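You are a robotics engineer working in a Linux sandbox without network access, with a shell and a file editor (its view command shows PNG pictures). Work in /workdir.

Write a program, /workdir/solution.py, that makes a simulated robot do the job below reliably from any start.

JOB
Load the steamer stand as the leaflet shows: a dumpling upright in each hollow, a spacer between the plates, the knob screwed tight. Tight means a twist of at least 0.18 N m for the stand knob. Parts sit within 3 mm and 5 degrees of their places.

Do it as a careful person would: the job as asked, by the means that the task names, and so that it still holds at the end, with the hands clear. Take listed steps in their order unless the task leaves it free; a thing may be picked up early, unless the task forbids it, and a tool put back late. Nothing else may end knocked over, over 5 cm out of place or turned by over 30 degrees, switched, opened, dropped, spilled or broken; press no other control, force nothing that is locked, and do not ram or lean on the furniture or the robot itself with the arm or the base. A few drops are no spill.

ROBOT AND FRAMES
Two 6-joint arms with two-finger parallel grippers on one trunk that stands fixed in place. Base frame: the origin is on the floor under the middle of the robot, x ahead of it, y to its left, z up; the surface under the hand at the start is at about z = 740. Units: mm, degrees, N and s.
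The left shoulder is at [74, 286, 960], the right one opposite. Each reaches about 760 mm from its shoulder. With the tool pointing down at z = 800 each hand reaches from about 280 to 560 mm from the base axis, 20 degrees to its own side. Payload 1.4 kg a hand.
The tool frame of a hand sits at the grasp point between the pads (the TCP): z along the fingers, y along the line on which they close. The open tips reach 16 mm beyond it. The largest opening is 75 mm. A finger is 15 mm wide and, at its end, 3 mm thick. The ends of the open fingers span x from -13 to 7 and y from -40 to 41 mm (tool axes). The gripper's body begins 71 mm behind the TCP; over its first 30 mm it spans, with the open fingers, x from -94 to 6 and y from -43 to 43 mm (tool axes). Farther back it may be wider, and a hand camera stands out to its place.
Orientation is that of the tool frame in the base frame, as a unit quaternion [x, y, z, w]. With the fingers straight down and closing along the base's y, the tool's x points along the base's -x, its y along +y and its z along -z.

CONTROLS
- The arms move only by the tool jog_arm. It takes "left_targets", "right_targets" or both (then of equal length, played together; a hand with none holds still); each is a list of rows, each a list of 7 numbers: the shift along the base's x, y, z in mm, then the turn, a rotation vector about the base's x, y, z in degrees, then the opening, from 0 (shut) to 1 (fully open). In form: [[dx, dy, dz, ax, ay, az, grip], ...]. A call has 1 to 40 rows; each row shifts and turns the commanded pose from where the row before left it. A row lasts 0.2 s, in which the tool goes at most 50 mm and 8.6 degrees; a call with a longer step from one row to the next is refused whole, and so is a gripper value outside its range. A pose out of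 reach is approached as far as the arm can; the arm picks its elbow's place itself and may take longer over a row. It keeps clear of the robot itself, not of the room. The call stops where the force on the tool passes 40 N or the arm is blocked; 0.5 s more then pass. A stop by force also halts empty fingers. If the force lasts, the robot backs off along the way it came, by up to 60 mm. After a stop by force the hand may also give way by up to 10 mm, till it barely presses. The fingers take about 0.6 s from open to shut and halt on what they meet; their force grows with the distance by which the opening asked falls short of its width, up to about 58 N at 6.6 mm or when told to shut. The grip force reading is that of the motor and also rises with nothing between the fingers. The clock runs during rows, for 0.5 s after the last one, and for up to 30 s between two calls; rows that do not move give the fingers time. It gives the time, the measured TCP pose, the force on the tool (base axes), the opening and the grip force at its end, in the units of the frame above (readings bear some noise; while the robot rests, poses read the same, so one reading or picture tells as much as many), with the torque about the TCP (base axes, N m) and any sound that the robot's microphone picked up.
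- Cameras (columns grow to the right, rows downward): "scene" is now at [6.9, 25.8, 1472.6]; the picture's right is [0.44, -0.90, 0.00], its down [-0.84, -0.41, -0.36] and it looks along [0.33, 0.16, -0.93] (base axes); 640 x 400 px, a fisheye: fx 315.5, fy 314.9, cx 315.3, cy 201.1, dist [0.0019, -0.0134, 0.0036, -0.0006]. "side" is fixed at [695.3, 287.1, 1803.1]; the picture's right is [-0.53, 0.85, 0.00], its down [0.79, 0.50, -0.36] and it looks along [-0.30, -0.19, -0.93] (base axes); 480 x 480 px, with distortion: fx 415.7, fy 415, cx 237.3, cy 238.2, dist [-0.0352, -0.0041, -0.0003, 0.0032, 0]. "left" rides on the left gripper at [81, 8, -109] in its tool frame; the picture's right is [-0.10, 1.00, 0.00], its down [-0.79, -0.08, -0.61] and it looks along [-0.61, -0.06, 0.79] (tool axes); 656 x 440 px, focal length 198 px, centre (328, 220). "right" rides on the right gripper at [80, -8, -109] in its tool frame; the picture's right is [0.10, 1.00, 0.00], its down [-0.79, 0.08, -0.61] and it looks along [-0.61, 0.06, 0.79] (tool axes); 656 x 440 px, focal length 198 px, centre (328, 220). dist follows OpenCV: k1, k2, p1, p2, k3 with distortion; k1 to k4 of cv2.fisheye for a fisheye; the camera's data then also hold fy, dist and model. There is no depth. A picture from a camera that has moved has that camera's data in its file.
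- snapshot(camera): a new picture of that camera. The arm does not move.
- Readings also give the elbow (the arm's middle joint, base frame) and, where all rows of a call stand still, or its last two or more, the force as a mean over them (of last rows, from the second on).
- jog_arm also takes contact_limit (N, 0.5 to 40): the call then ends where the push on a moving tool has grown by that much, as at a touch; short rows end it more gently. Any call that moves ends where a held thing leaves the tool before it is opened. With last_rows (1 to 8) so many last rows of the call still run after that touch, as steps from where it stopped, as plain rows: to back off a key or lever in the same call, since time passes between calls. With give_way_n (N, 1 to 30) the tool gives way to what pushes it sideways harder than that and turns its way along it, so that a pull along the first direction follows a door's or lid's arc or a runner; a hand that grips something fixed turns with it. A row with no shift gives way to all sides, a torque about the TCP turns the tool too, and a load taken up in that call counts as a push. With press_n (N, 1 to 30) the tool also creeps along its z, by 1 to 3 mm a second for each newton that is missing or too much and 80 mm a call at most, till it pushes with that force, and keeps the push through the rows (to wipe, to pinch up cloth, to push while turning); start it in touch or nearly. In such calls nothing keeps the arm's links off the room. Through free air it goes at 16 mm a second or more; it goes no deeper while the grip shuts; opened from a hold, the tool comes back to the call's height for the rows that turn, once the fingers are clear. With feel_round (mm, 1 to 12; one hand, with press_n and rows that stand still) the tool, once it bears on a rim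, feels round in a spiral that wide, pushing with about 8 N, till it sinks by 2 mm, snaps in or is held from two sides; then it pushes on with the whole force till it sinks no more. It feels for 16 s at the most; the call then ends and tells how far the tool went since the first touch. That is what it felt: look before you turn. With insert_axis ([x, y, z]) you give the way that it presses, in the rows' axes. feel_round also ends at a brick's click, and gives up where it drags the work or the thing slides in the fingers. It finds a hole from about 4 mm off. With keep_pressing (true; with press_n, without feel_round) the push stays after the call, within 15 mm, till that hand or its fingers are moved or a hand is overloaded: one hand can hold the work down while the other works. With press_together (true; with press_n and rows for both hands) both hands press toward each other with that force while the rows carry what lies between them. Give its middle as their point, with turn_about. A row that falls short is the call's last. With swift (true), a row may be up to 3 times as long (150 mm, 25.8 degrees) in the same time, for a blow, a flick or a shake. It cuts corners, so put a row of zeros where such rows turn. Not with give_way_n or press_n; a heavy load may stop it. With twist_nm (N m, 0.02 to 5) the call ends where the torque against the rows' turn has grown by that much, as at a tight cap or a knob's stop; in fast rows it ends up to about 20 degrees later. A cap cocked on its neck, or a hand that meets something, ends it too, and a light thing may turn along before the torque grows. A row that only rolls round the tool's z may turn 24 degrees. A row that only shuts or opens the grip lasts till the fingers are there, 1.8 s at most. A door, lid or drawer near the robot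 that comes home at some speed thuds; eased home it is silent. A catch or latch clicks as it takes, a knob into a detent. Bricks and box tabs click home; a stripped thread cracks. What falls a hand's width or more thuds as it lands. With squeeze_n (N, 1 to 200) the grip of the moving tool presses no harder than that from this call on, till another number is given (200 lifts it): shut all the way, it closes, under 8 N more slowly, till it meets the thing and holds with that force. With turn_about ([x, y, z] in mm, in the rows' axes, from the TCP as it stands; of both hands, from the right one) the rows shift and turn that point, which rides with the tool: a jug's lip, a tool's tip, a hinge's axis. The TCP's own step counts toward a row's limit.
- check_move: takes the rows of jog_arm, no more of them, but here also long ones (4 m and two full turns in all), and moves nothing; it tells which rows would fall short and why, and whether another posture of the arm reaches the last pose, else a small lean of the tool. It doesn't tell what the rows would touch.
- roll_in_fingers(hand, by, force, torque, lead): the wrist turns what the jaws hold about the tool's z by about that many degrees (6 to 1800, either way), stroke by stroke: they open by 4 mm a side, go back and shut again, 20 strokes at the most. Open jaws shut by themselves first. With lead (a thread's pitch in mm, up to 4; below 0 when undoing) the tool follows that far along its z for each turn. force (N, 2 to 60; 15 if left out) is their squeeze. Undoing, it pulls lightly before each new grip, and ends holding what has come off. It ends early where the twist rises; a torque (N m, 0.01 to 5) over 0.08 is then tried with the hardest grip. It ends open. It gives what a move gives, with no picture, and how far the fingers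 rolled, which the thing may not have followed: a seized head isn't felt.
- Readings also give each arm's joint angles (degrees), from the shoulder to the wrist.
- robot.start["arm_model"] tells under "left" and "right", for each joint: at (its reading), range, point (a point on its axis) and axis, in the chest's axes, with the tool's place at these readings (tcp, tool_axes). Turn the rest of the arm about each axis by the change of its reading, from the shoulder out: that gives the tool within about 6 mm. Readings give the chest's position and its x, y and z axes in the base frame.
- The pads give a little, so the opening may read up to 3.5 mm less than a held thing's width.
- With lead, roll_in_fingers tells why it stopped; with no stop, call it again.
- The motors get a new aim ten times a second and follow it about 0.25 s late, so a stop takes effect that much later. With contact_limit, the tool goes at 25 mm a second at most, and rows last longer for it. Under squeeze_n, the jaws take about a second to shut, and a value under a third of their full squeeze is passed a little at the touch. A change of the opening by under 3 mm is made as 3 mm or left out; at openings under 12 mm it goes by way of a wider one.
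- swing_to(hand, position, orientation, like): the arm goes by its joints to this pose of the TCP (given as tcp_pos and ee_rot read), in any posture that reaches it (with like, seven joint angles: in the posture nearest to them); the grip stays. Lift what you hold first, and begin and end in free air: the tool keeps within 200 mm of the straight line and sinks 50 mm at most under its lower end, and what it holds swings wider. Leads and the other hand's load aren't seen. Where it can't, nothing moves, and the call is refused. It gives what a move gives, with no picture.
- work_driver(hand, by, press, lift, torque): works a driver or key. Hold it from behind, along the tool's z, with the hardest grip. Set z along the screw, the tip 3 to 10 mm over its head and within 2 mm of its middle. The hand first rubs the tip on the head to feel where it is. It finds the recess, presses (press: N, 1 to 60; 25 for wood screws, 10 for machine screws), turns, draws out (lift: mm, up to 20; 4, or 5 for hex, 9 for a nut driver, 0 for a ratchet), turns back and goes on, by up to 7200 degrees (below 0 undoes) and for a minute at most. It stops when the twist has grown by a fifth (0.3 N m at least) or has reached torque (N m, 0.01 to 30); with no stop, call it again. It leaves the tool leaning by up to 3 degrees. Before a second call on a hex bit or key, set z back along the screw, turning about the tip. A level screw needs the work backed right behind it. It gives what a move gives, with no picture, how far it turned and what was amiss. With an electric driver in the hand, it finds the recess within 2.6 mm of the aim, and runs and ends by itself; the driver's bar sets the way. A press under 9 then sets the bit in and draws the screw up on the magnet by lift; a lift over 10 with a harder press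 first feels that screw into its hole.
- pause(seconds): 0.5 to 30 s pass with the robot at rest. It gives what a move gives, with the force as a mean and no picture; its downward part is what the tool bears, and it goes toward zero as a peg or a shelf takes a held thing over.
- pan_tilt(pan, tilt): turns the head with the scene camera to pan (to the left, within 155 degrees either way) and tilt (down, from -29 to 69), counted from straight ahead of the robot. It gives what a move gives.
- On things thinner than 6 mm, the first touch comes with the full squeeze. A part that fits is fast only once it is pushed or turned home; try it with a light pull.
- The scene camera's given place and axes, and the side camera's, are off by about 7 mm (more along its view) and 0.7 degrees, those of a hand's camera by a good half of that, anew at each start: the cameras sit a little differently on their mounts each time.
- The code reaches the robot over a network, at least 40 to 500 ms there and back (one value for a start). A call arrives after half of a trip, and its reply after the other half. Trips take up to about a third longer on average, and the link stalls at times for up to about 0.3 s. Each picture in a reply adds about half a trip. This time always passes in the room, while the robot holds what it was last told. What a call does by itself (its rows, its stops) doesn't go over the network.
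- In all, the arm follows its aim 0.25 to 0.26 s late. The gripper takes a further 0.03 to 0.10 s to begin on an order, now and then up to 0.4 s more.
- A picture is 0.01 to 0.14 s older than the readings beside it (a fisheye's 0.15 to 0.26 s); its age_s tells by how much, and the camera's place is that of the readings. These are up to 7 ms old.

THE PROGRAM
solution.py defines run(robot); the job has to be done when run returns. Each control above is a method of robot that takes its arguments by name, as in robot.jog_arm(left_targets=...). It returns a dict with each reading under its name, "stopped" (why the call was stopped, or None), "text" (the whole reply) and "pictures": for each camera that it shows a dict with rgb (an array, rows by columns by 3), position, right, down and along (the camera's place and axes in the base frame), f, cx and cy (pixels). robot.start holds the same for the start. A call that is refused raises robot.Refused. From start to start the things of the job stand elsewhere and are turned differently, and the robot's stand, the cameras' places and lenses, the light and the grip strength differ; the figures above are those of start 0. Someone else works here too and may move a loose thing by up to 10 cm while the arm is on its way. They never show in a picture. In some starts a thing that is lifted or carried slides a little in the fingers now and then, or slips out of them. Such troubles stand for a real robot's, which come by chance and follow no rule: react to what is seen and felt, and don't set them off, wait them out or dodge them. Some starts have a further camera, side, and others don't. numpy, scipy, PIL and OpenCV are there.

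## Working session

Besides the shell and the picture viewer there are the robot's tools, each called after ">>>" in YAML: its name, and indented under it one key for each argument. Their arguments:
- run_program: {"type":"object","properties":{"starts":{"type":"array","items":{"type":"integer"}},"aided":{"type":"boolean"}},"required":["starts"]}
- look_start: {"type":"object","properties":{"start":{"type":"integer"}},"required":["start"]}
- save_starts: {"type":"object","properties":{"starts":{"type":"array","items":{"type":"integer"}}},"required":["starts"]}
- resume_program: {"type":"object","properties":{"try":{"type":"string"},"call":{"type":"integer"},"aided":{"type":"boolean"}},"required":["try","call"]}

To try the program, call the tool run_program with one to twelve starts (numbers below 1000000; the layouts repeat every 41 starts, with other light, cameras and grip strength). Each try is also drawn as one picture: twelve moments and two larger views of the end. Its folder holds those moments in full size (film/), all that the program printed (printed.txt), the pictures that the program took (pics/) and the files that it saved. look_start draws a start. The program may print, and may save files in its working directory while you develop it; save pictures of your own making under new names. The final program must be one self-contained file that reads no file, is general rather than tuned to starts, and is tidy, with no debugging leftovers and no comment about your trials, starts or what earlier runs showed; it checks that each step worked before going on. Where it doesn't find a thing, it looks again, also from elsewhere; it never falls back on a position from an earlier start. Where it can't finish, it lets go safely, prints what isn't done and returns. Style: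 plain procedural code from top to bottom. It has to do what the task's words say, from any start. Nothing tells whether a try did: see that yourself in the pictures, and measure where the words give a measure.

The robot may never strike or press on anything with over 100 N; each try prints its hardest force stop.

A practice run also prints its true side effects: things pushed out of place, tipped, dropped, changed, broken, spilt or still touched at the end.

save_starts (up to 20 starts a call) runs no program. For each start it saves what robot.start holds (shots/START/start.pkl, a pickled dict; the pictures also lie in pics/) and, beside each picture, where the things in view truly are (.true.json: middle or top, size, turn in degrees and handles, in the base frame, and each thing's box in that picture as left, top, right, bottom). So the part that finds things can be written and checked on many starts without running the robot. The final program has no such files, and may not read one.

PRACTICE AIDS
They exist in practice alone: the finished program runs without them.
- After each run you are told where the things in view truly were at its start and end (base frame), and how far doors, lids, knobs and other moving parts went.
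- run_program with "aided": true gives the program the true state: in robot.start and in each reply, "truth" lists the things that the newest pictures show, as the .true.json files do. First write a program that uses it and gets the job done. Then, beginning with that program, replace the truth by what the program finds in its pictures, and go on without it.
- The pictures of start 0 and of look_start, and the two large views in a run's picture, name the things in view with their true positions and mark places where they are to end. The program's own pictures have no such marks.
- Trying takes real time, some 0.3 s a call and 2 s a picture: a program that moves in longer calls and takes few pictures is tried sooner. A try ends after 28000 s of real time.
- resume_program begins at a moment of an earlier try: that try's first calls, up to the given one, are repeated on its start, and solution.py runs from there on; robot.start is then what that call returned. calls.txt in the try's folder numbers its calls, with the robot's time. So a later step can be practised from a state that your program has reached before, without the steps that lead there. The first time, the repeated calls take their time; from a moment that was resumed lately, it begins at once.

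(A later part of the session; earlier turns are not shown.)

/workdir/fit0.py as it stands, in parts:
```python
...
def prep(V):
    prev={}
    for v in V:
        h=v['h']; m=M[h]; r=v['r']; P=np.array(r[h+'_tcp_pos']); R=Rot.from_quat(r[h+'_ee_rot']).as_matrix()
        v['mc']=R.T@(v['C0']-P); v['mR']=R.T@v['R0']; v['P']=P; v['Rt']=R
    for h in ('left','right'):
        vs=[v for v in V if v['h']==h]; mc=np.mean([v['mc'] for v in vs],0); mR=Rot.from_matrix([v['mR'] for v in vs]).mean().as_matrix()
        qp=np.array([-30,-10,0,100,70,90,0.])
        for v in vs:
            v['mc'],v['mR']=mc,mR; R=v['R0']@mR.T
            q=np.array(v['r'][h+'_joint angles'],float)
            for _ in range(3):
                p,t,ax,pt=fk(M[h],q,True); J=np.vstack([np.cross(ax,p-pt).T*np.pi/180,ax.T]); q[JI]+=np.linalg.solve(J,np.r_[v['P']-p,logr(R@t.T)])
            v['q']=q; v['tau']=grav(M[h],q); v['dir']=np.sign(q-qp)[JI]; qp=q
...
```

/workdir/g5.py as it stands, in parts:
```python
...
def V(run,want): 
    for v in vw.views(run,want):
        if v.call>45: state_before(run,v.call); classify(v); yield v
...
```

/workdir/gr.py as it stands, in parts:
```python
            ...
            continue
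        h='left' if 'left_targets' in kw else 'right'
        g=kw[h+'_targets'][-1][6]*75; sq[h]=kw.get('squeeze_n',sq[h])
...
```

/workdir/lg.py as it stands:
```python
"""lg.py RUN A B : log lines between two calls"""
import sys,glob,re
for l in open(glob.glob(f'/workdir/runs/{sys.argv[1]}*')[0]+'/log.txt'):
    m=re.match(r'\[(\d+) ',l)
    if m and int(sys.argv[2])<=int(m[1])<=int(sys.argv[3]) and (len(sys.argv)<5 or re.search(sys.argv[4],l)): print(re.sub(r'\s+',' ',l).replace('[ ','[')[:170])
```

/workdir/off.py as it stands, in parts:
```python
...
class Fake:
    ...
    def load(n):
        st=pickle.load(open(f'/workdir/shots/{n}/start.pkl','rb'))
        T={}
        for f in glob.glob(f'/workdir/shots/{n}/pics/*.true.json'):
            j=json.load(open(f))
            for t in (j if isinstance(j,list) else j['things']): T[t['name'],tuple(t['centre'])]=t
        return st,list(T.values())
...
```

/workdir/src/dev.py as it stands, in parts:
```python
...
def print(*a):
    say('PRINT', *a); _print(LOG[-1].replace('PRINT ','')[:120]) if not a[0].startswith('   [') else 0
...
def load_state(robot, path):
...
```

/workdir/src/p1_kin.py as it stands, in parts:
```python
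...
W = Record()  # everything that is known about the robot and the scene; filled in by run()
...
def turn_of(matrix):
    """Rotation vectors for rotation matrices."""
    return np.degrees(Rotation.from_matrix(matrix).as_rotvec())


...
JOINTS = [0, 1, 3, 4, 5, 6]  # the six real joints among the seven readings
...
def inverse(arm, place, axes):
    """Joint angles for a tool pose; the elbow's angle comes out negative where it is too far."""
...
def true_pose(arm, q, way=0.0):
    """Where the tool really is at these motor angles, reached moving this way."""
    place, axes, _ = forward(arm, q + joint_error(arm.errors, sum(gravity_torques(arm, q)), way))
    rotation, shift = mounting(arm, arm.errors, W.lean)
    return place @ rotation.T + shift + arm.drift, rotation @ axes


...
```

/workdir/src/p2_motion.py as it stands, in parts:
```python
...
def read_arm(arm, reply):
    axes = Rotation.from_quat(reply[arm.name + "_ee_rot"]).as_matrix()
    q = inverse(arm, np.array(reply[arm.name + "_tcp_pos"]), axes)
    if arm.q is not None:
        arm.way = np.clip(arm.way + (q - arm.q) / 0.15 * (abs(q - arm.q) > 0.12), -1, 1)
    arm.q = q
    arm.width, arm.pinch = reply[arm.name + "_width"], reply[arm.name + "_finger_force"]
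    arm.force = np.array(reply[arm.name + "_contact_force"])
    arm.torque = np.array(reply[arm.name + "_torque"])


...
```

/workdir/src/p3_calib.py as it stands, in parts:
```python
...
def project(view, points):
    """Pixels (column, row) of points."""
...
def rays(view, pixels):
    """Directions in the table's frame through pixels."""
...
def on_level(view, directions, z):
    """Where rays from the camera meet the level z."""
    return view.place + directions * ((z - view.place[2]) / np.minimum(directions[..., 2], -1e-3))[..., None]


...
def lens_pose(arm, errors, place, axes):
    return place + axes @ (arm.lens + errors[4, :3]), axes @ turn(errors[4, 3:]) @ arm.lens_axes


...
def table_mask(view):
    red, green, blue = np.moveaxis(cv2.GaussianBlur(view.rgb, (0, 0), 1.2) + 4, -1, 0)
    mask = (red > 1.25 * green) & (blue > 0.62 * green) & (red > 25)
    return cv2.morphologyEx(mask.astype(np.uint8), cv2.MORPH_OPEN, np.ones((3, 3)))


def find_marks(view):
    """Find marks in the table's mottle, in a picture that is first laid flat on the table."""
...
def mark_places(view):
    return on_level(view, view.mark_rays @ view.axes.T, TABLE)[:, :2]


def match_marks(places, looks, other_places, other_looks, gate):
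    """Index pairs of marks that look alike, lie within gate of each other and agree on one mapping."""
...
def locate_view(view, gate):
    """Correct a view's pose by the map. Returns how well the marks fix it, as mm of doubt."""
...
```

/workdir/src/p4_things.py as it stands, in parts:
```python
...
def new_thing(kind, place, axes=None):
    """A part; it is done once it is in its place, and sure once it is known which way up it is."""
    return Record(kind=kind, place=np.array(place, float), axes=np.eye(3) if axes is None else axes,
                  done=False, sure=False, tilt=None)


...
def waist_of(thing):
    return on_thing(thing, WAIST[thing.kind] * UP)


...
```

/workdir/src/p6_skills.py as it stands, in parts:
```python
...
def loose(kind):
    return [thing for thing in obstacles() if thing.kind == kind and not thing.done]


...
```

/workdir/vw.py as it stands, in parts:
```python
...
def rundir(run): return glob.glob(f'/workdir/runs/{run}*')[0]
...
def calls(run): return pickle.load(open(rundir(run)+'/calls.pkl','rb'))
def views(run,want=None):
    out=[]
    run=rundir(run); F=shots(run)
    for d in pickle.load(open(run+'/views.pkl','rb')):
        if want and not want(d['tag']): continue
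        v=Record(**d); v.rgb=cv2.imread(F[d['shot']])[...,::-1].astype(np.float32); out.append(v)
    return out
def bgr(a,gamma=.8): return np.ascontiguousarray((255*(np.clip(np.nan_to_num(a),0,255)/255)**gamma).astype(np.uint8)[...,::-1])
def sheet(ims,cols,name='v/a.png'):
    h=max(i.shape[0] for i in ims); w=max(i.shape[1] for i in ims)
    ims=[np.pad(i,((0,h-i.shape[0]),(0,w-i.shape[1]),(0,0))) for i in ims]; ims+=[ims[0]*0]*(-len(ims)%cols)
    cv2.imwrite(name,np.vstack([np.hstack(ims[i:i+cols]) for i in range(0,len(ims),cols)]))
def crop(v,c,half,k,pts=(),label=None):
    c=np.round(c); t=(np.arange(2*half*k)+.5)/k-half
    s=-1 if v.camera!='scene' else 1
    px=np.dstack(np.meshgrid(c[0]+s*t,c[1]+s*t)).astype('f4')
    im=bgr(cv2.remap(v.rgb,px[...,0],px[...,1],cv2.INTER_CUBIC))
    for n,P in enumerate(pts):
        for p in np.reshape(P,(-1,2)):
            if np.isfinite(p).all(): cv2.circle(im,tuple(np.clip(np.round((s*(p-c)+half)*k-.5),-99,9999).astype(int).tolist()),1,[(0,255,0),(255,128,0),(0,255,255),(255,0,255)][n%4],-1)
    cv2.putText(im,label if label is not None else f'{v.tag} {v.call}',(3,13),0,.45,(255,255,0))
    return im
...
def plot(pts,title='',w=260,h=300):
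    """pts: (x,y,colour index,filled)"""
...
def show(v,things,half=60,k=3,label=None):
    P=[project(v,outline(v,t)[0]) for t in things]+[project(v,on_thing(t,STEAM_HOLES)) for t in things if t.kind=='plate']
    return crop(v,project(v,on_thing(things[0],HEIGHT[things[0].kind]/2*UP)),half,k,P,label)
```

View /workdir/v/a.png

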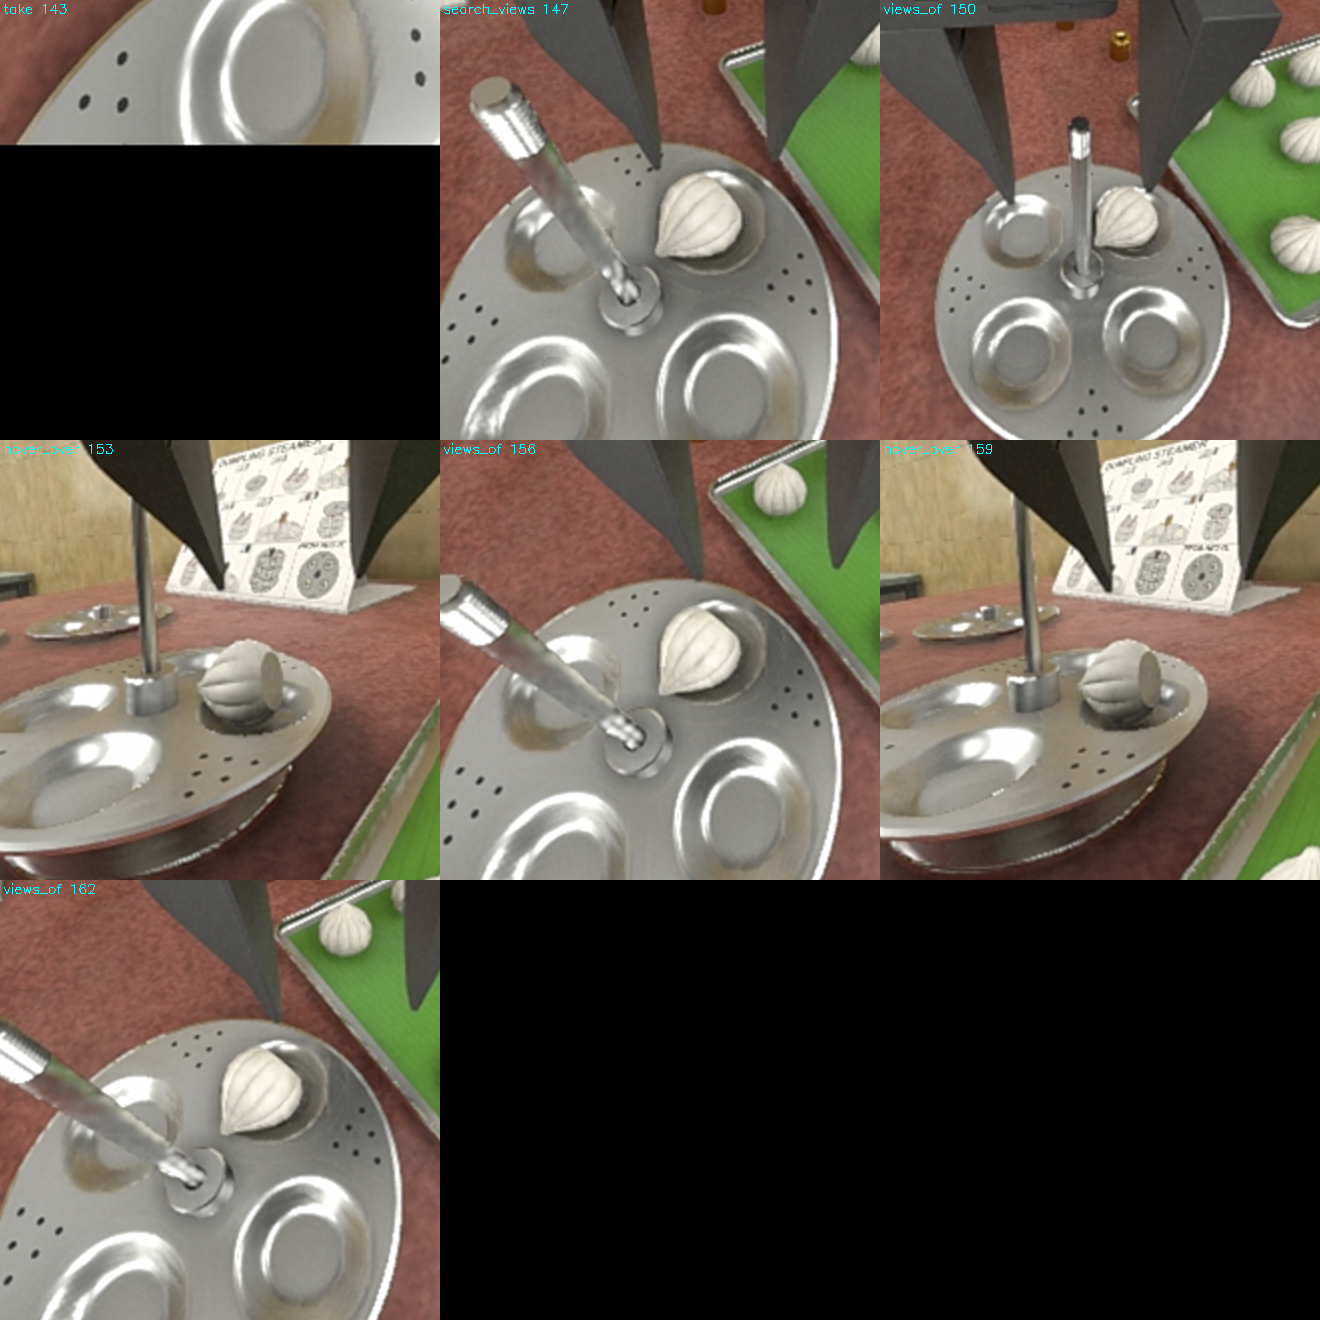

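```bash
cd /workdir; python3 lg.py 024_start10 170 300 | grep -v "pleats" | cut -c1-135 | sed -n 1,200p | grep -n "plate\|holes\|PRINT\|entered\|down\|stack \[" | head -75
```

```text
5:[176 402s] stack [0.3 0.1 -0.73] -0.0 18 doubt 0.39 T [-0.8 -1.4 0.7] tilt 0 
6:[178 407s] down [-0.47 -0.37 -1.08] [-1.5 0.5 0.8] 
7:[181 411s] stack [-0.03 0.02 -0.71] 0.0 21 doubt 0.27 T [-0.8 -1.4 0.7] tilt 0 
13:[186 429s] down [0.06 0.96 -1.12] [-1.2 1.2 0.5] 
18:[193 440s] stack [-0.15 -0.46 -0.88] -0.0 18 doubt 0.55 T [-0.6 -0.9 0.9] tilt 0 
19:[195 445s] down [0.35 1.05 -1.12] [-1.3 0.8 -0.3] 
20:[198 449s] stack [-0.19 -0.01 -0.76] 0.0 16 doubt 0.57 T [-0.4 -0.9 0.8] tilt 0 
26:[203 465s] down [-1.52 0.55 -1.37] [-1.9 2.8 0.2] 
31:[210 475s] stack [0.24 0.38 -0.78] 0.0 18 doubt 0.31 T [-0.7 -1.3 0.8] tilt 0 
32:[212 481s] down [-1.1 0.43 -1.19] [-1. 1. 0.5] 
33:[215 484s] stack [-0.03 -0.09 -0.77] -0.0 18 doubt 0.27 T [-0.6 -1.2 0.8] tilt 0 
39:[220 495s] down [-0.48 1.23 -1.62] [-1.6 1.6 0.5] 
44:[227 506s] stack [-0.02 -0.13 -0.69] -0.0 18 doubt 0.30 T [-0.6 -1.1 0.7] tilt 0 
45:[229 511s] down [-1.11 0.7 -1.47] [-0.5 0. 0.3] 
46:[232 515s] stack [0.07 0.18 -0.89] 0.0 18 doubt 0.31 T [-0.7 -1.3 0.9] tilt 0 
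52:[238 536s] down [-1.61 1.15 -0.99] [0.2 -0.2 0.3] 
60:[246 546s] stack [-0.28 0.32 -0.34] -0.0 15 doubt 0.54 T [-0.4 -1.6 0.3] tilt 0 
63:[250 555s] down [-2.22 -1.29 -2.87] [-0.7 -1.4 0.3] 
64:[252 559s] down [0.08 -0.37 -0.79] [-1. -1.4 -0.5] 
67:[254 561s] entered 2.4 [1.6 2.09 8.45 0.87 -0.73 -0.2 ] [-0.8 -2.1 3.9] 
68:[254 561s] PRINT Trying again: the spacer has missed the rod. 
72:[257 569s] stack [1.01 0.21 -0.53] 0.4 14 doubt 0.49 T [-0.4 -1.8 0.5] tilt 0 
75:[261 578s] down [-0.35 -0.2 -1.7 ] [-1.3 -1.7 -0.5] 
78:[263 580s] entered 10.5 [0.34 0.67 0.46 0.11 -0.21 -0.24] [-0.2 0.5 0.3] 
82:[270 597s] stack [1.11 3.55 0.01] -1.2 1 doubt 0.40 T [0.5 -1.3 -0. ] tilt 0 
83:[272 601s] stack [1.81 4.34 -0.77] -0.8 13 doubt 0.90 T [-0.2 -2.1 0.8] tilt 0 
85:[272 601s] FETCH plate [467.14 465.51 740. ] left tilt 42 pick 4 cost 10.9 
86:[276 614s] spot plate True (array([467.44, 465.39, 740. ]), array([0.3 , -0.12, 0. ]), 0) 0.72 1.00 24.00 doubt 0.41 T [0.6 -0.4 0. ] t
87:[276 614s] FETCH plate [467.44 465.39 740. ] left tilt 42 pick 35 cost 11.1 
88:[279 620s] spot plate True (array([467.54, 465.83, 740. ]), array([0.09, 0.44, 0. ]), 0) 0.74 0.92 24.00 doubt 0.79 T [0.5 -0.8 0. ] ti
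89:[281 625s] down [-0.27 0.04 -1.62] [-1.6 -0.2 1.1] 
91:[284 628s] holes 19 
92:[284 628s] in hand plate True [-0.22 -0.21 -0.27] [0.02 0.01 0.01] 23.2 32.1 T [0.2 -0.4 0. ] tilt 0 
93:[286 631s] holes 19 
94:[286 631s] in hand plate True [-0. -0.01 0.01] [0. -0. 0.] 23.2 32.1 T [1.7 -0.6 1.4] tilt 0 
95:[288 635s] holes 18 
96:[288 635s] in hand plate True [0.02 0.11 -0.24] [0.08 0.15 4.66] 23.0 30.7 T [0.6 -0.3 1.6] tilt 0 
97:[288 635s] stack [0.07 -0.84 -0.77] -0.1 18 doubt 0.56 T [-0.3 -1.3 0.8] tilt 0 
98:[290 639s] holes 19 
99:[290 639s] in hand plate True [0.09 -0.03 -0.03] [0.01 -0.03 0.07] 23.0 30.8 T [0.7 -2.1 2.5] tilt 0 
100:[292 643s] down [-0.57 0.61 0.28] [0.2 -0.9 -0.2] 
101:[294 646s] holes 5 
102:[294 646s] in hand plate False [4.59 -0.93 -0.37] [0.65 1.06 5.61] 22.7 30.0 T [-0.1 -1.3 1.7] tilt 4 
103:[294 646s] PRINT Trying again: the plate has shifted in the fingers. 
105:[297 652s] holes 4 
106:[297 652s] in hand plate False [4.73 -0.7 -0.34] [0.48 0.98 5.61] 22.7 30.1 T [-1.9 -0.7 1.2] tilt 4 
107:[297 652s] PRINT Trying again: the plate has shifted in the fingers. 
109:[300 659s] holes 3 
110:[300 659s] in hand plate False [3.91 2.15 0.84] [-0.06 0.36 4.42] 21.9 30.6 T [0.9 -1.1 0. ] tilt 4 
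111:[300 659s] PRINT Trying again: the plate has shifted in the fingers. 
```

```bash
cd /workdir; python3 lg.py 024_start11 176 205 | cut -c1-135 | head -30; for s in 0 2 3 6 7 8 9 10 11 14; do echo "start $s: $(python3 lg.py 024_start$s 0 999 'entered' | sed 's/\[\([0-9]*\) [0-9]*s\] entered \([-0-9.]*\).*/\1:\2/' | tr '\n' ' ')"; done
```

```text
[176 400s] touch [-0.16 0.03 -0.38 -0.36 -0.44 -0.15] [-0.1 -0.9 1.5] 
[179 405s] stack [0.14 -0.05 -0.07] -0.0 8 doubt 0.25 T [1.6 -1.7 0.1] tilt 0 
[179 405s] == stack 7 
[179 405s] FETCH plate [516.52 314.67 740. ] left tilt 42 pick -9 cost 10.8 
[182 413s] spot plate True (array([517.47, 315.16, 740. ]), array([0.95, 0.49, 0. ]), 0) 0.66 0.98 24.00 doubt 0.19 T [0.5 -0.2 0. ] ti
[182 413s] FETCH plate [517.47 315.16 740. ] left tilt 42 pick 20 cost 11.2 
[185 418s] spot plate True (array([517.46, 315.24, 740. ]), array([-0.01, 0.09, 0. ]), 0) 0.66 1.00 22.00 doubt 0.25 T [0.5 -0.2 0. ] t
[187 423s] down [-0. 0.72 -0.3 ] [-1.4 0.9 -0.3] 
[190 425s] grip [0.56 0.84 0.18] 21.8 33.3 
[190 425s] holes 20 
[190 425s] in hand plate True [-0.36 0.24 0.08] [0.09 0.12 1.51] 21.8 33.3 T [0.2 0.5 -0. ] tilt 0 
[192 428s] holes 4 
[192 428s] in hand plate False [-8.59 1.29 0.73] [-0.62 -0.93 0.87] 21.6 33.3 T [0.9 0.2 -4.7] tilt 1 
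[192 428s] PRINT Trying again: the plate has shifted in the fingers. 
[192 428s] == stack 7 
[195 434s] holes 3 
[195 434s] in hand plate False [-4.81 7.49 0.4 ] [-0.72 0.39 0.61] 21.6 33.0 T [0.2 -1.1 -5.1] tilt 1 
[195 434s] PRINT Trying again: the plate has shifted in the fingers. 
[195 434s] == stack 7 
[198 439s] holes 4 
[198 439s] in hand plate False [-6.45 6.69 0.19] [-0.56 0.84 0.2 ] 21.6 32.4 T [1.2 -1. -4.4] tilt 0 
[198 439s] PRINT Trying again: the plate has shifted in the fingers. 
[198 439s] == stack 7 
[201 444s] holes 4 
[201 444s] in hand plate False [-3.01 2.58 -1.87] [-1.17 0.21 0.11] 21.6 33.3 T [0.7 -1.3 -4.8] tilt 1 
[201 444s] PRINT Trying again: the plate has shifted in the fingers. 
[201 444s] == stack 7 
[204 449s] holes 3 
[204 449s] in hand plate False [-7.19 6.69 0.46] [-0.82 1.17 -0.41] 21.6 33.2 T [0.9 -1. -5.3] tilt 0 
[204 449s] PRINT Trying again: the plate has shifted in the fingers. 
start 0: 82:11.7 192:11.6 221:11.3 321:10.4 351:5.9 460:0.4 469:0.4 495:-3.6 504:-3.5 536:-0.1 547:0.4 573:6.3 
start 2: 84:11.2 186:-0.0 197:0.7 223:10.0 254:11.6 357:10.6 384:11.3 488:6.7 
start 3: 82:10.7 186:2.9 201:2.6 228:8.5 258:10.4 363:10.1 389:11.7 
start 6: 81:10.7 184:9.2 216:9.8 343:10.9 369:11.4 
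start 7: 82:11.8 199:9.5 230:9.6 
start 8: 81:10.4 181:10.2 210:10.6 307:11.1 336:12.1 439:7.0 
start 9: 81:11.6 178:9.7 209:11.3 326:-1.8 335:-1.5 365:11.7 388:11.3 507:6.4 
start 10: 79:1.0 88:0.9 114:1.8 123:1.3 149:1.3 158:11.1 254:2.4 263:10.5 
start 11: 79:11.0 174:10.9 
start 14: 85:11.4 186:11.2 215:9.5 314:10.7 340:10.2 502:6.8 
```

```bash
cd /workdir; python3 lg.py 024_start10 68 90 | cut -c1-140| grep -v holes; echo; python3 lg.py 024_start2 176 198 | cut -c1-140 | grep -v outline;  echo; python3 lg.py 024_start0 446 470 | cut -c1-140| grep -v outline
```

```text
[69 171s] grip [-0.17 0.34 1.52] 21.9 32.5 
[69 171s] in hand plate True [-0.07 0.22 -0.82] [0.01 -0.02 0.04] 21.9 32.5 T [-0.3 -0.3 -0. ] tilt 0 
[71 175s] in hand plate True [-0.06 -0.04 -0.11] [-0.01 0.05 -0. ] 21.9 31.9 T [0. -0.5 0.5] tilt 0 
[73 182s] in hand plate True [-0.01 0.02 -0.01] [0.1 -0.02 0.01] 21.9 32.3 T [0.2 1.8 1.3] tilt 0 
[73 182s] stand [-1.13 -4.14 0. ] 0.80 0.86 doubt 2.58 T [0.7 3.2 73. ] tilt 0 
[75 186s] in hand plate True [-0.03 -0.01 -0.01] [-0.09 -0.01 0.03] 21.9 31.7 T [-0.3 -1.7 1.5] tilt 0 
[77 190s] down [-0.23 0.21 -0.56] [1.1 0.4 -1.5] 
[79 193s] in hand plate True [-0.01 0.04 0.04] [0.17 0.01 0.02] 21.9 32.3 T [-0. -1.7 1. ] tilt 1 
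[79 193s] entered 1.0 [0.76 -0.81 9.96 -0.85 0.08 -0.11] [0.1 2.2 8.5] 
[79 193s] PRINT Trying again: the plate has missed the rod. 
[79 193s] == stack 1 
[82 199s] in hand plate True [-0. -0.01 0. ] [-0.05 -0.04 0.03] 21.9 32.0 T [-0.2 0.4 1.1] tilt 0 
[82 199s] stand [0. 0. 0.] 0.78 0.90 doubt 1.39 T [0.7 3.2 73. ] tilt 0 
[84 203s] in hand plate True [0.02 0.01 -0.02] [0.02 0.02 -0.01] 21.9 31.9 T [-0.3 -1.5 1. ] tilt 0 
[86 208s] down [-0.23 -0.65 -0.5 ] [2.4 -0.5 -0.2] 
[88 210s] in hand plate True [-0.04 0.31 -0.04] [0.74 0.22 0.17] 21.9 32.2 T [-0.4 -1.2 0.9] tilt 1 
[88 210s] entered 0.9 [1.25 -4.07 9.98 -1.22 0.07 -0.07] [-0.1 2.4 6.6] 
[88 210s] PRINT Trying again: the plate has missed the rod. 
[88 210s] == stack 1 

[176 376s] grip [2.49 0.8 -0.57] 21.4 18.7 
[176 376s] in hand spacer True [0. 0. 0.55] [0. 0. 0.] 21.4 18.7 T [1.4 2.7 0. ] tilt 0 
[178 378s] in hand spacer True [0. 0. 0.9] [0. 0. 0.] 21.4 18.0 T [1.8 1.8 0.8] tilt 0 
[180 383s] in hand spacer True [0. 0. 1.44] [0. 0. 0.] 21.4 18.5 T [1.4 2.7 1.4] tilt 0 
[180 383s] stack [0.11 0.54 -0.52] -0.1 15 doubt 0.47 T [0.3 1.9 0.5] tilt 0 
[182 387s] in hand spacer True [0. 0. 1.35] [0. 0. 0.] 21.4 18.4 T [0.9 3.5 0.8] tilt 0 
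[184 391s] down [-0.72 -0.72 -0.66] [0. -0.6 -0.1] 
[186 393s] in hand spacer True [0. 0. 0.53] [0. 0. 0.] 21.4 18.5 T [1.3 2.9 1. ] tilt 2 
[186 393s] entered -0.0 [4.75 1.83 10.76 1.24 -1.58 -0.24] [-2. -2. 5.3] 
[186 393s] PRINT Trying again: the spacer has missed the rod. 
[186 393s] == stack 6 
[189 398s] in hand spacer True [0. 0. 1.34] [0. 0. 0.] 21.4 19.3 T [1.5 2.9 0.1] tilt 0 
[189 398s] stack [0.25 0.06 -0.35] -0.0 13 doubt 0.62 T [0.1 2.9 0.3] tilt 0 
[191 401s] in hand spacer True [0. 0. 1.23] [0. 0. 0.] 21.4 18.6 T [1.8 3. 0.2] tilt 0 
[193 405s] down [-0.34 -1.26 -1.24] [-0.1 0.8 0.7] 
[195 408s] down [0.67 0.47 0.87] [-0.3 -0.4 0.2] 
[197 410s] in hand spacer True [0. 0. 0.83] [0. 0. 0.] 21.4 19.1 T [1.9 2.9 0.7] tilt 2 
[197 410s] entered 0.7 [3.9 1.71 10.05 1.34 -1.43 -0.02] [-1.8 -1.3 4.5] 
[197 410s] PRINT Trying again: the spacer has missed the rod. 
[197 410s] == stack 6 

[447 874s] down [-1.82 -0.24 -0.57] [-2.7 -0.4 0.6] 
[450 876s] grip [2.13 -0.21 -0.3 ] 29.6 34.8 
[450 876s] in hand knob True [0. 0. -0.27] [0. 0. 0.] 29.6 34.8 T none 
[452 879s] in hand knob True [0. 0. -0.2] [0. 0. 0.] 29.6 34.7 T none 
[454 888s] in hand knob False [0. 0. 0.32] [0. 0. 0.] 29.6 34.9 T none 
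[454 888s] stack [-0.09 0.01 -0.1 ] -0.0 18 doubt 0.54 T [-0.5 -3.2 0.1] tilt 0 
[456 890s] in hand knob False [0. 0. -0.05] [0. 0. 0.] 29.6 34.7 T none 
[458 894s] down [-0.16 0.52 -0. ] [-1.5 -1.9 -0.8] 
[460 896s] in hand knob False [0. 0. 0.09] [0. 0. 0.] 29.6 34.4 T none 
[460 896s] entered 0.4 [-1.33 -1.95 10.58 0.09 -0.17 -0.08] [1. 0.2 10.8] 
[460 896s] PRINT Trying again: the knob has missed the rod. 
[460 896s] == stack 18 
[463 900s] in hand knob False [0. 0. 0.05] [0. 0. 0.] 29.6 35.0 T none 
[463 900s] stack [0.28 -0.01 0.05] 0.1 21 doubt 0.63 T [-0.8 -3.2 -0. ] tilt 0 
[465 902s] in hand knob False [0. 0. 0.15] [0. 0. 0.] 29.6 34.7 T none 
[467 906s] down [-0.92 0.64 -1.37] [-1.4 -1.7 -0.7] 
[469 908s] in hand knob False [0. 0. 0.22] [0. 0. 0.] 29.6 34.7 T none 
[469 908s] entered 0.4 [-0.15 -1.74 10.56 0.24 -0.15 -0.24] [1.8 -0.5 11. ] 
[469 908s] PRINT Trying again: the knob has missed the rod. 
[469 908s] == stack 18 
```

```bash
cd /workdir; python3 lg.py 024_start8 438 480 | cut -c1-150 | head -32; echo; python3 lg.py 024_start6 456 480 | cut -c1-170 | head -24
```

```text
[439 847s] outline 0.66 0.40 
[439 847s] in hand knob False [0. 0. -7.05] [0. 0. 0.] 29.6 34.7 T none 
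[439 847s] entered 7.0 [-0.45 -0.56 3.97 -0. -0.06 0.1 ] [2.4 2.7 1.4] 
[440 852s] turn 80 [-0.65 -1.45 8.21] [1.7 2. 3.8] [-0.23 -0.02 0.05] 
[441 856s] turn 150 [-1.3 -1.24 8.08] [0.6 -0.4 1.6] [-0.35 0.07 0.05] 
[446 864s] stack [-0.16 -1.5 -0.03] -0.8 17 doubt 0.56 T [-1.7 -0.1 0. ] tilt 0 
[450 869s] grip [0.73 -0.08 2.47] 29.6 36.3 
[450 869s] outline 0.66 0.44 
[450 869s] in hand knob False [0. 0. -6.52] [0. 0. 0.] 29.6 36.3 T none 
[451 874s] turn 230 [-0.3 -2.3 7.93] [1.7 4.6 8.5] [-0.26 -0.31 0.06] 
[452 877s] turn 300 [-15.34 -3.15 7.7 ] [-0.1 -1.8 6.6] [0.09 -0.19 0.03] 
[457 886s] stack [-1.43 -0.31 -0.09] 11.7 3 doubt 0.70 T [-12.3 -3.8 0.1] tilt 0 
[461 890s] grip [25.58 -0.31 -3.01] 0.0 44.1 
[461 890s] PRINT Trying again: the knob has left the fingers. 
[461 890s] == stack 19 
[468 911s] stack [-0.73 -1.36 -0.11] 2.0 2 doubt 0.54 T [-13. -2.7 0.1] tilt 0 
[472 916s] grip [-0.82 -4.06 18.61] 0.0 16.3 
[472 916s] PRINT Trying again: the knob has left the fingers. 
[472 916s] == stack 19 
[477 922s] stack [-0.85 -1.33 -0.12] 2.0 2 doubt 0.49 T [-13.9 -2.7 0.1] tilt 0 

[458 977s] stack [-0.02 -0.1 -0.26] -0.0 24 doubt 0.34 T [-0.2 4.6 0.3] tilt 0 
[458 977s] spot dumpling True (array([308.8 , -12.69, 869. ]), array([-1.12, -0.08, 0. ]), 0) 0.62 0.48 0.47 doubt 0.34 T [0.2 5.7 0. ] tilt 0 
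[458 977s] NESTED [-1.12 -0.08 0. ] T [0.2 5.7 0. ] tilt 0 
[458 977s] == stack 18 
[458 977s] FETCH knob [654.25 -242.16 740. ] right tilt 30 pick 10 cost 13.2 
[461 984s] identify knob [] [] 
[461 984s] spot knob False False 1.00 0.00 0.00 doubt inf T none 
[461 984s] PRINT Trying again: the knob is not where it was. 
[461 984s] == stack 18 
[467 995s] found knob [654.09 -242.03 740. ] 0.0 T none 
[467 995s] FETCH knob [654.09 -242.03 740. ] right tilt 30 pick 10 cost 13.1 
[470 1004s] identify knob [] [] 
[470 1004s] spot knob False False 1.00 0.00 0.00 doubt inf T none 
[470 1004s] PRINT Trying again: the knob is not where it was. 
[470 1004s] == stack 18 
[472 1006s] found knob [653.92 -242.92 740. ] 0.0 T none 
[472 1006s] SHIFT knob [653.92 -242.92 740. ] -> [510. 64. 740.] right tilt 42 10.0 40.0 cost 19.3 
[473 1010s] PRINT [473] right hand out of reach, approached as far as the arm can: row 1 (row 1: the arm is stretched; short by 5.0 mm and 1.0 degrees) 
[473 1010s] PRINT Trying again: the right arm stopped short: out of reach. 
[473 1010s] == stack 18 
[473 1010s] PRINT Trying again: the right arm cannot reach [650. -241. 824.]. 
[473 1010s] == stack 18 
[473 1010s] PRINT Trying again: the right arm cannot reach [650. -241. 824.]. 
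[473 1010s] == stack 18 
```

```bash
cd /workdir; cat > q1.py <<'EOF'
from vw import *
ims=[]
for v in views('024_start6'):
    if v.call in (461,470):
        im=bgr(v.rgb)[::-1,::-1].copy(); cv2.putText(im,f'{v.tag} {v.call}',(3,13),0,.45,(255,255,0)); ims.append(im)
for v in views('024_start8'):
    if v.call in (450,457):
        im=bgr(v.rgb)[::-1,::-1].copy(); cv2.putText(im,f'{v.tag} {v.call}',(3,13),0,.45,(255,255,0)); ims.append(im)
sheet(ims,2)
C=calls('024_start8')
for n in range(449,454):
    k,kw,r=C[n]
    if k=='jog_arm':
        h='left' if 'left_targets' in kw else 'right'
        print(n,h,len(kw[h+'_targets']),np.array(r[h+'_joint angles'])[JOINTS] if h+'_joint angles' in r else [x for x in r if h in x])
C=calls('024_start6')
for n in range(466,474):
    k,kw,r=C[n]
    if k=='jog_arm':
        h='left' if 'left_targets' in kw else 'right'
        print(n,h,len(kw[h+'_targets']),np.array(r[h+'_joint angles'])[JOINTS],r[h+'_tcp_pos'])
EOF
python3 q1.py
```

```text
449 right 1 [ 48.   44.7  52.4  77.1  61.9 -80.6]
451 right 18 [54.7 24.9 87.  37.2 94.5  2.5]
452 right 15 [ 59.7  42.7  55.6  77.2 117.5  78.6]
453 right 4 [ 59.4  44.5  52.1  79.  118.2  78. ]
468 right 2 [-59.3 -15.7 100.6  64.8  89.8   1.5] [199.5, -532.0, 1065.8]
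469 right 26 [ 6.6 76.8 21.8 55.7 90.1 -3.2] [649.7, -235.1, 807.7]
471 right 3 [ 6.6 77.2 18.5 56.7 90.2 -3.2] [656.2, -233.8, 821.1]
473 right 2 [ 6.6 77.1 18.4 56.7 90.1 -3.2] [656.2, -233.3, 821.6]
```

View /workdir/v/a.png

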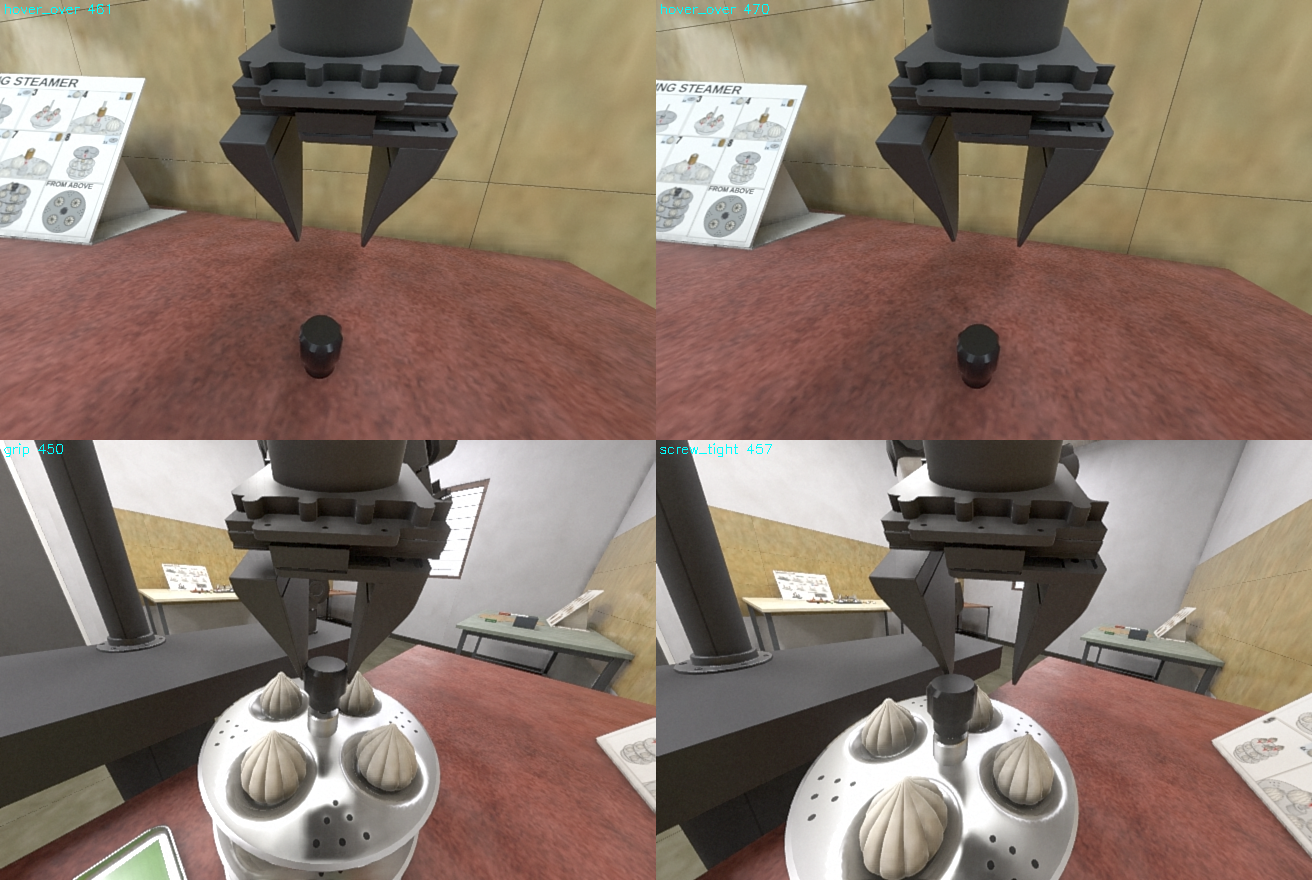

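```bash
cd /workdir; cat tr.py; cat > q1.py <<'EOF'
from g5 import *
for v in V('024_start6',lambda t:t=='hover_over'):
    if v.call!=461: continue
    t=table_mask(v)>0; print(t.mean(),np.median(v.rgb[t],0))
    k=loose('knob')[0]; print(project(v,waist_of(k)), v.place)
    find_marks(v); print(len(v.mark_rays))
    P=mark_places(v); print(P.min(0),P.max(0))
    d=cKDTree(W.map_places).query(P)[0]; print((d<8).mean())
    for g in (12,25,40):
        i,j=match_marks(mark_places(v),v.mark_looks,W.map_places,W.map_looks,g); print(g,len(i),(mark_places(v)[i]-W.map_places[j]).mean(0) if len(i) else '')
    vw.sheet([vw.show(v,[k],50,4),vw.plot([(x,y,0,0) for x,y in W.map_places[::9]]+[(x,y,1,0) for x,y in P[::3]],w=500,h=500)],2)
EOF
python3 q1.py; python3 tr.py 024_start8 439 454
```

```text
"""tr.py RUN FROM TO : per-call joint aims, readings"""
import sys
from rp import *
run,a,b=sys.argv[1],int(sys.argv[2]),int(sys.argv[3])
def patch(G):
    s=G['send']; W=G['W']
    def send(arm,aims,**o):
        q0,a0=arm.q.copy(),arm.aim.copy(); r=s(arm,aims,**o)
        if a<=W.robot.n<=b: print(W.robot.n,len(aims),'daim',arm.aim-a0,'dq',arm.q-q0,'lag',arm.aim-arm.q,'p',G['tool_pose'](arm)[0],'F',arm.force,file=sys.stderr)
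        return r
    G['send']=send
replay(run,b,True,None,patch)
0.44537486141906873 [111.  66.  57.]
[327.28 169.3 ] [ 532.26 -270.43  862.81]
1500
[ 542.67 -479.3 ] [753.71  35.65]
0.9846666666666667
12 0 
25 0 
40 0 440 17 daim [  6.13 -15.69  31.62 -31.27  32.18  84.06] dq [  6.1  -18.99  33.11 -39.07  32.26  83.45] lag [0.69 1.58 0.25 5.89 0.75 1.79] p [341.56  75.2  934.54] F [1.7 2.  3.8]
441 15 daim [  5.08  19.03 -32.58  34.86  24.57  74.3 ] dq [  5.2   18.09 -31.44  38.12  26.88  74.35] lag [ 0.56  2.52 -0.89  2.63 -1.55  1.74] p [340.53  77.86 934.44] F [ 0.6 -0.4  1.6]
442 3 daim [-0.77 -0.28 -2.1  -1.14  2.76 -0.59] dq [-0.3   0.81 -1.47  0.78  0.19  0.1 ] lag [ 0.1   1.43 -1.52  0.71  1.02  1.06] p [340.97  79.07 932.85] F [-0.9 -1.7 -0.5]
443 2 daim [ 0.2  -1.8   1.58 -1.01 -0.76 -0.72] dq [ 0.12 -0.15  1.21 -0.96  0.16  0.02] lag [ 0.18 -0.22 -1.15  0.66  0.1   0.32] p [340.41  79.05 928.62] F [1.1 2.2 0.1]
444 2 daim [ 0.12 -0.15  1.21 -0.97  0.16  0.02] dq [ 0.03 -0.03  0.51 -0.46  0.    0.04] lag [ 0.26 -0.33 -0.44  0.16  0.25  0.3 ] p [340.23  79.24 926.62] F [-0.1  2.7  1.2]
445 25 daim [ -11.63   -2.1     4.36   -5.58  -59.12 -149.32] dq [ -11.42   -3.45    4.46   -5.45  -58.39 -148.82] lag [ 0.05  1.01 -0.54  0.03 -0.48 -0.21] p [345.96  75.42 934.22] F [-2.1 -1.8 -1.1]
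447 7 daim [-0.33  3.7  -6.3   7.2  -1.15 -9.47] dq [-0.15  3.29 -5.61  6.76 -0.81 -9.34] lag [-0.12  1.43 -1.23  0.46 -0.82 -0.33] p [345.35  74.01 934.23] F [-3.3 -2.9 -0.7]
448 2 daim [ 0.42 -1.77  1.3  -0.79  1.08  0.69] dq [ 0.1   0.13 -0.35  0.2  -0.13 -0.31] lag [ 0.2  -0.46  0.42 -0.53  0.39  0.66] p [344.85  75.2  934.92] F [0.8 0.9 0.3]
449 1 daim [0. 0. 0. 0. 0. 0.] dq [0. 0. 0. 0. 0. 0.] lag [ 0.2  -0.46  0.42 -0.53  0.39  0.66] p [344.85  75.2  934.92] F [0.6 1.2 0.5]
451 18 daim [  7.   -16.22  36.02 -27.21  31.94  84.87] dq [  6.65 -19.75  34.62 -39.97  32.52  83.1 ] lag [ 0.54  3.06  1.81 12.24 -0.19  2.43] p [340.3   71.79 935.68] F [1.7 4.6 8.5]
452 15 daim [  5.05  18.86 -33.59  30.76  21.79  74.67] dq [  5.09  17.84 -31.53  40.2   23.05  76.1 ] lag [ 0.5   4.08 -0.25  2.8  -1.45  1.01] p [327.05  74.36 935.69] F [-0.1 -1.8  6.6]
453 4 daim [-0.81 -0.28 -5.23 -1.57  5.81 -1.86] dq [-0.32  1.83 -3.52  1.82  0.73 -0.53] lag [ 0.01  1.97 -1.96 -0.58  3.64 -0.32] p [329.67  76.55 933.83] F [-2.3 -4.6  0. ]
454 2 daim [ 0.28 -2.31  2.03  0.25 -3.39  0.67] dq [-0.   -0.26  0.41 -0.74  1.22 -0.38] lag [ 0.3  -0.08 -0.34  0.4  -0.96  0.73] p [333.49  75.84 934.53] F [-0.1  0.4  0.4]
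```

View /workdir/v/a.png

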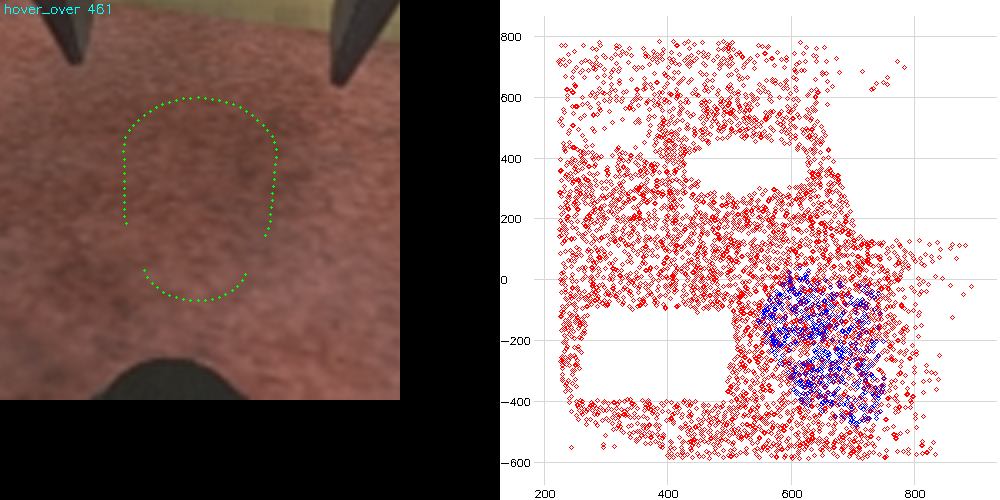

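```bash
cd /workdir; cat > q1.py <<'EOF'
from g5 import *
C=vw.calls('024_start6')
for v in V('024_start6',lambda t:t=='hover_over'):
    if v.call not in (461,470): continue
    arm=W.arms['right']; r=C[v.call-1][2]
    print(v.lens['position'],v.lens['along'],v.place,v.axes[:,2],v.lens.get('age_s'))
    print(r['right_joint angles'],r['right_tcp_pos'],inverse(arm,np.array(r['right_tcp_pos']),Rotation.from_quat(r['right_ee_rot']).as_matrix()), r['right_contact_force'])
    print(arm.errors)
    print(C[v.call][2].keys())
print(W.arms['right'].low,W.arms['right'].high)
EOF
python3 q1.py
```

```text
[ 530.8 -263.7  864.5] [ 0.87  0.18 -0.46] [ 532.26 -270.43  862.81] [ 0.88  0.22 -0.42] 0.043
[6.1, 78.1, 0.0, 20.7, 56.4, 90.5, -2.8] [647.5, -240.6, 799.7] [ 6.12 78.89 19.06 57.34 90.49 -2.79] [2.1, -0.6, 0.4]
[[ -0.55   0.52   0.24  -3.47  -3.    -0.27]
 [  0.     0.04   0.05   0.25   0.56   0.  ]
 [  0.     0.     0.     0.05   0.06   0.09]
 [ -0.14  -0.03  -0.02   0.02  -0.05  -0.01]
 [ -3.23   1.75   1.98  -0.06   0.25  -0.04]
 [-10.65  -7.95   1.39  -0.04  -0.02   0.  ]]
dict_keys(['stopped', 'text', 'taken', 'truth', 'pictures'])
[ 533.3 -260.4  872.5] [ 0.88  0.19 -0.44] [ 533.82 -269.12  868.77] [ 0.89  0.23 -0.4 ] 0.014
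[6.6, 76.8, 0.0, 21.8, 55.7, 90.1, -3.2] [649.7, -235.1, 807.7] [ 6.57 76.94 21.45 55.82 90.2  -3.13] [1.2, -0.6, -0.5]
[[ -0.55   0.52   0.24  -3.47  -3.    -0.27]
 [  0.     0.04   0.05   0.25   0.56   0.  ]
 [  0.     0.     0.     0.05   0.06   0.09]
 [ -0.14  -0.03  -0.02   0.02  -0.05  -0.01]
 [ -3.23   1.75   1.98  -0.06   0.25  -0.04]
 [-10.65  -7.95   1.39  -0.04  -0.02   0.  ]]
dict_keys(['stopped', 'text', 'taken', 'truth', 'pictures'])
[-148.  -88.   18.  -88.    2. -118.] [173. 118. 175.  88. 178. 118.]
```

```bash
cd /workdir; cat > q1.py <<'EOF'
from g5 import *
ims=[]
for v in V('024_start6',lambda t:t in('hover_over','head')):
    if v.call<459: continue
    k=new_thing('knob',[654,-242,740])
    if v.camera=='scene': ims.append(vw.show(v,[k],40,5)); continue
    find_marks(v)
    print(v.call,on_level(v,rays(v,[655-321,439-345]),756))
    for g in (60,100,150):
        i,j=match_marks(mark_places(v),v.mark_looks,W.map_places,W.map_looks,g); print(g,len(i),(mark_places(v)[i]-W.map_places[j]).mean(0) if len(i) else '')
    p,a=v.place.copy(),v.axes.copy(); print(locate_view(v,100),v.place-p,turn_of(v.axes@a.T))
    ims.append(vw.show(v,[k],100,2))
vw.sheet(ims,3)
EOF
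python3 q1.py
```

```text
461 [ 598.6  -253.09  756.  ]
60 45 [-49.81 -13.91]
100 326 [-65.61 -18.43]
150 420 [-71.79 -19.84]
0.31188017435495446 [16.19  1.85 24.79] [ 0.69 -7.21  0.  ]
470 [ 606.65 -249.41  756.  ]
60 68 [-48.69 -14.83]
100 389 [-64.5  -18.87]
150 447 [-68.3 -18.3]
0.27449330092617036 [14.75  1.2  24.12] [ 0.61 -6.84 -0.11]
```

View /workdir/v/a.png

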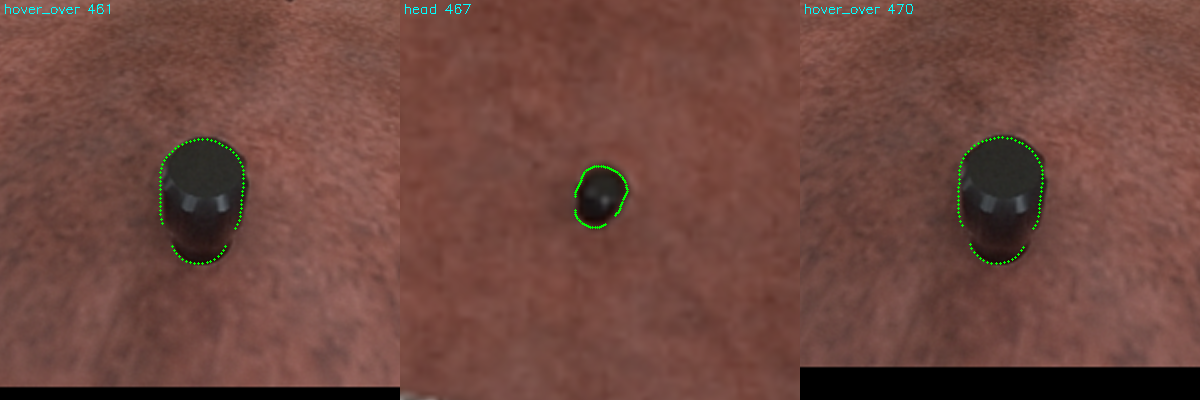

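```bash
cd /workdir; cat > q2.py <<'EOF'
from g5 import *
import pickle
for run in sys.argv[1:]:
    C=vw.calls(run); VV=pickle.load(open(vw.rundir(run)+'/views.pkl','rb'))
    F=sorted(glob.glob(vw.rundir(run)+'/state_*'),key=lambda f:int(f.split('_')[-1][:-4]))
    load_state(Fake(None),F[min(3,len(F)-1)])
    n=0
    for d in VV:
        if d['camera']=='scene': continue
        m=d['call']-1
        while C[m][0]!='jog_arm' or C[m][2]=='refused': m-=1
        r=C[m][2]; h=d['camera']; arm=W.arms[h]; q=np.array(r[h+'_joint angles'])[JOINTS]
        if q[2]>27 or d['tag'] not in('hover_over','take'): continue
        qi=inverse(arm,np.array(r[h+'_tcp_pos']),Rotation.from_quat(r[h+'_ee_rot']).as_matrix())
        arm.drift=np.zeros(3); p,a=lens_pose(arm,arm.errors,*true_pose(arm,qi))
        n+=1
        if n<4: print(run[4:],d['call'],h[0],q[1:4],(qi-q)[1:4].round(1),'off',(d['place']-p).round(1),turn_of(d['axes']@a.T).round(1),'e',arm.errors[0,1:4].round(1))
EOF
python3 q2.py 023_start1 023_start24 024_start{0,2,3,6,7,8,9,10,11,14}
```

```text
start1 356 l [79.8 26.7 21.4] [-0.3  0.5 -0.2] off [-6.1  2.8  2.1] [-0.1 -0.5 -0.1] e [-0.   0.6  2.2]
start6 461 r [78.1 20.7 56.4] [ 0.8 -1.6  0.9] off [-0.1  1.   0.8] [0.  0.  0.2] e [ 0.4  0.4 -3.1]
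start6 470 r [76.8 21.8 55.7] [ 0.1 -0.4  0.1] off [ 0.1 -1.2  0.8] [ 0.   0.  -0.1] e [ 0.4  0.4 -3.1]
```

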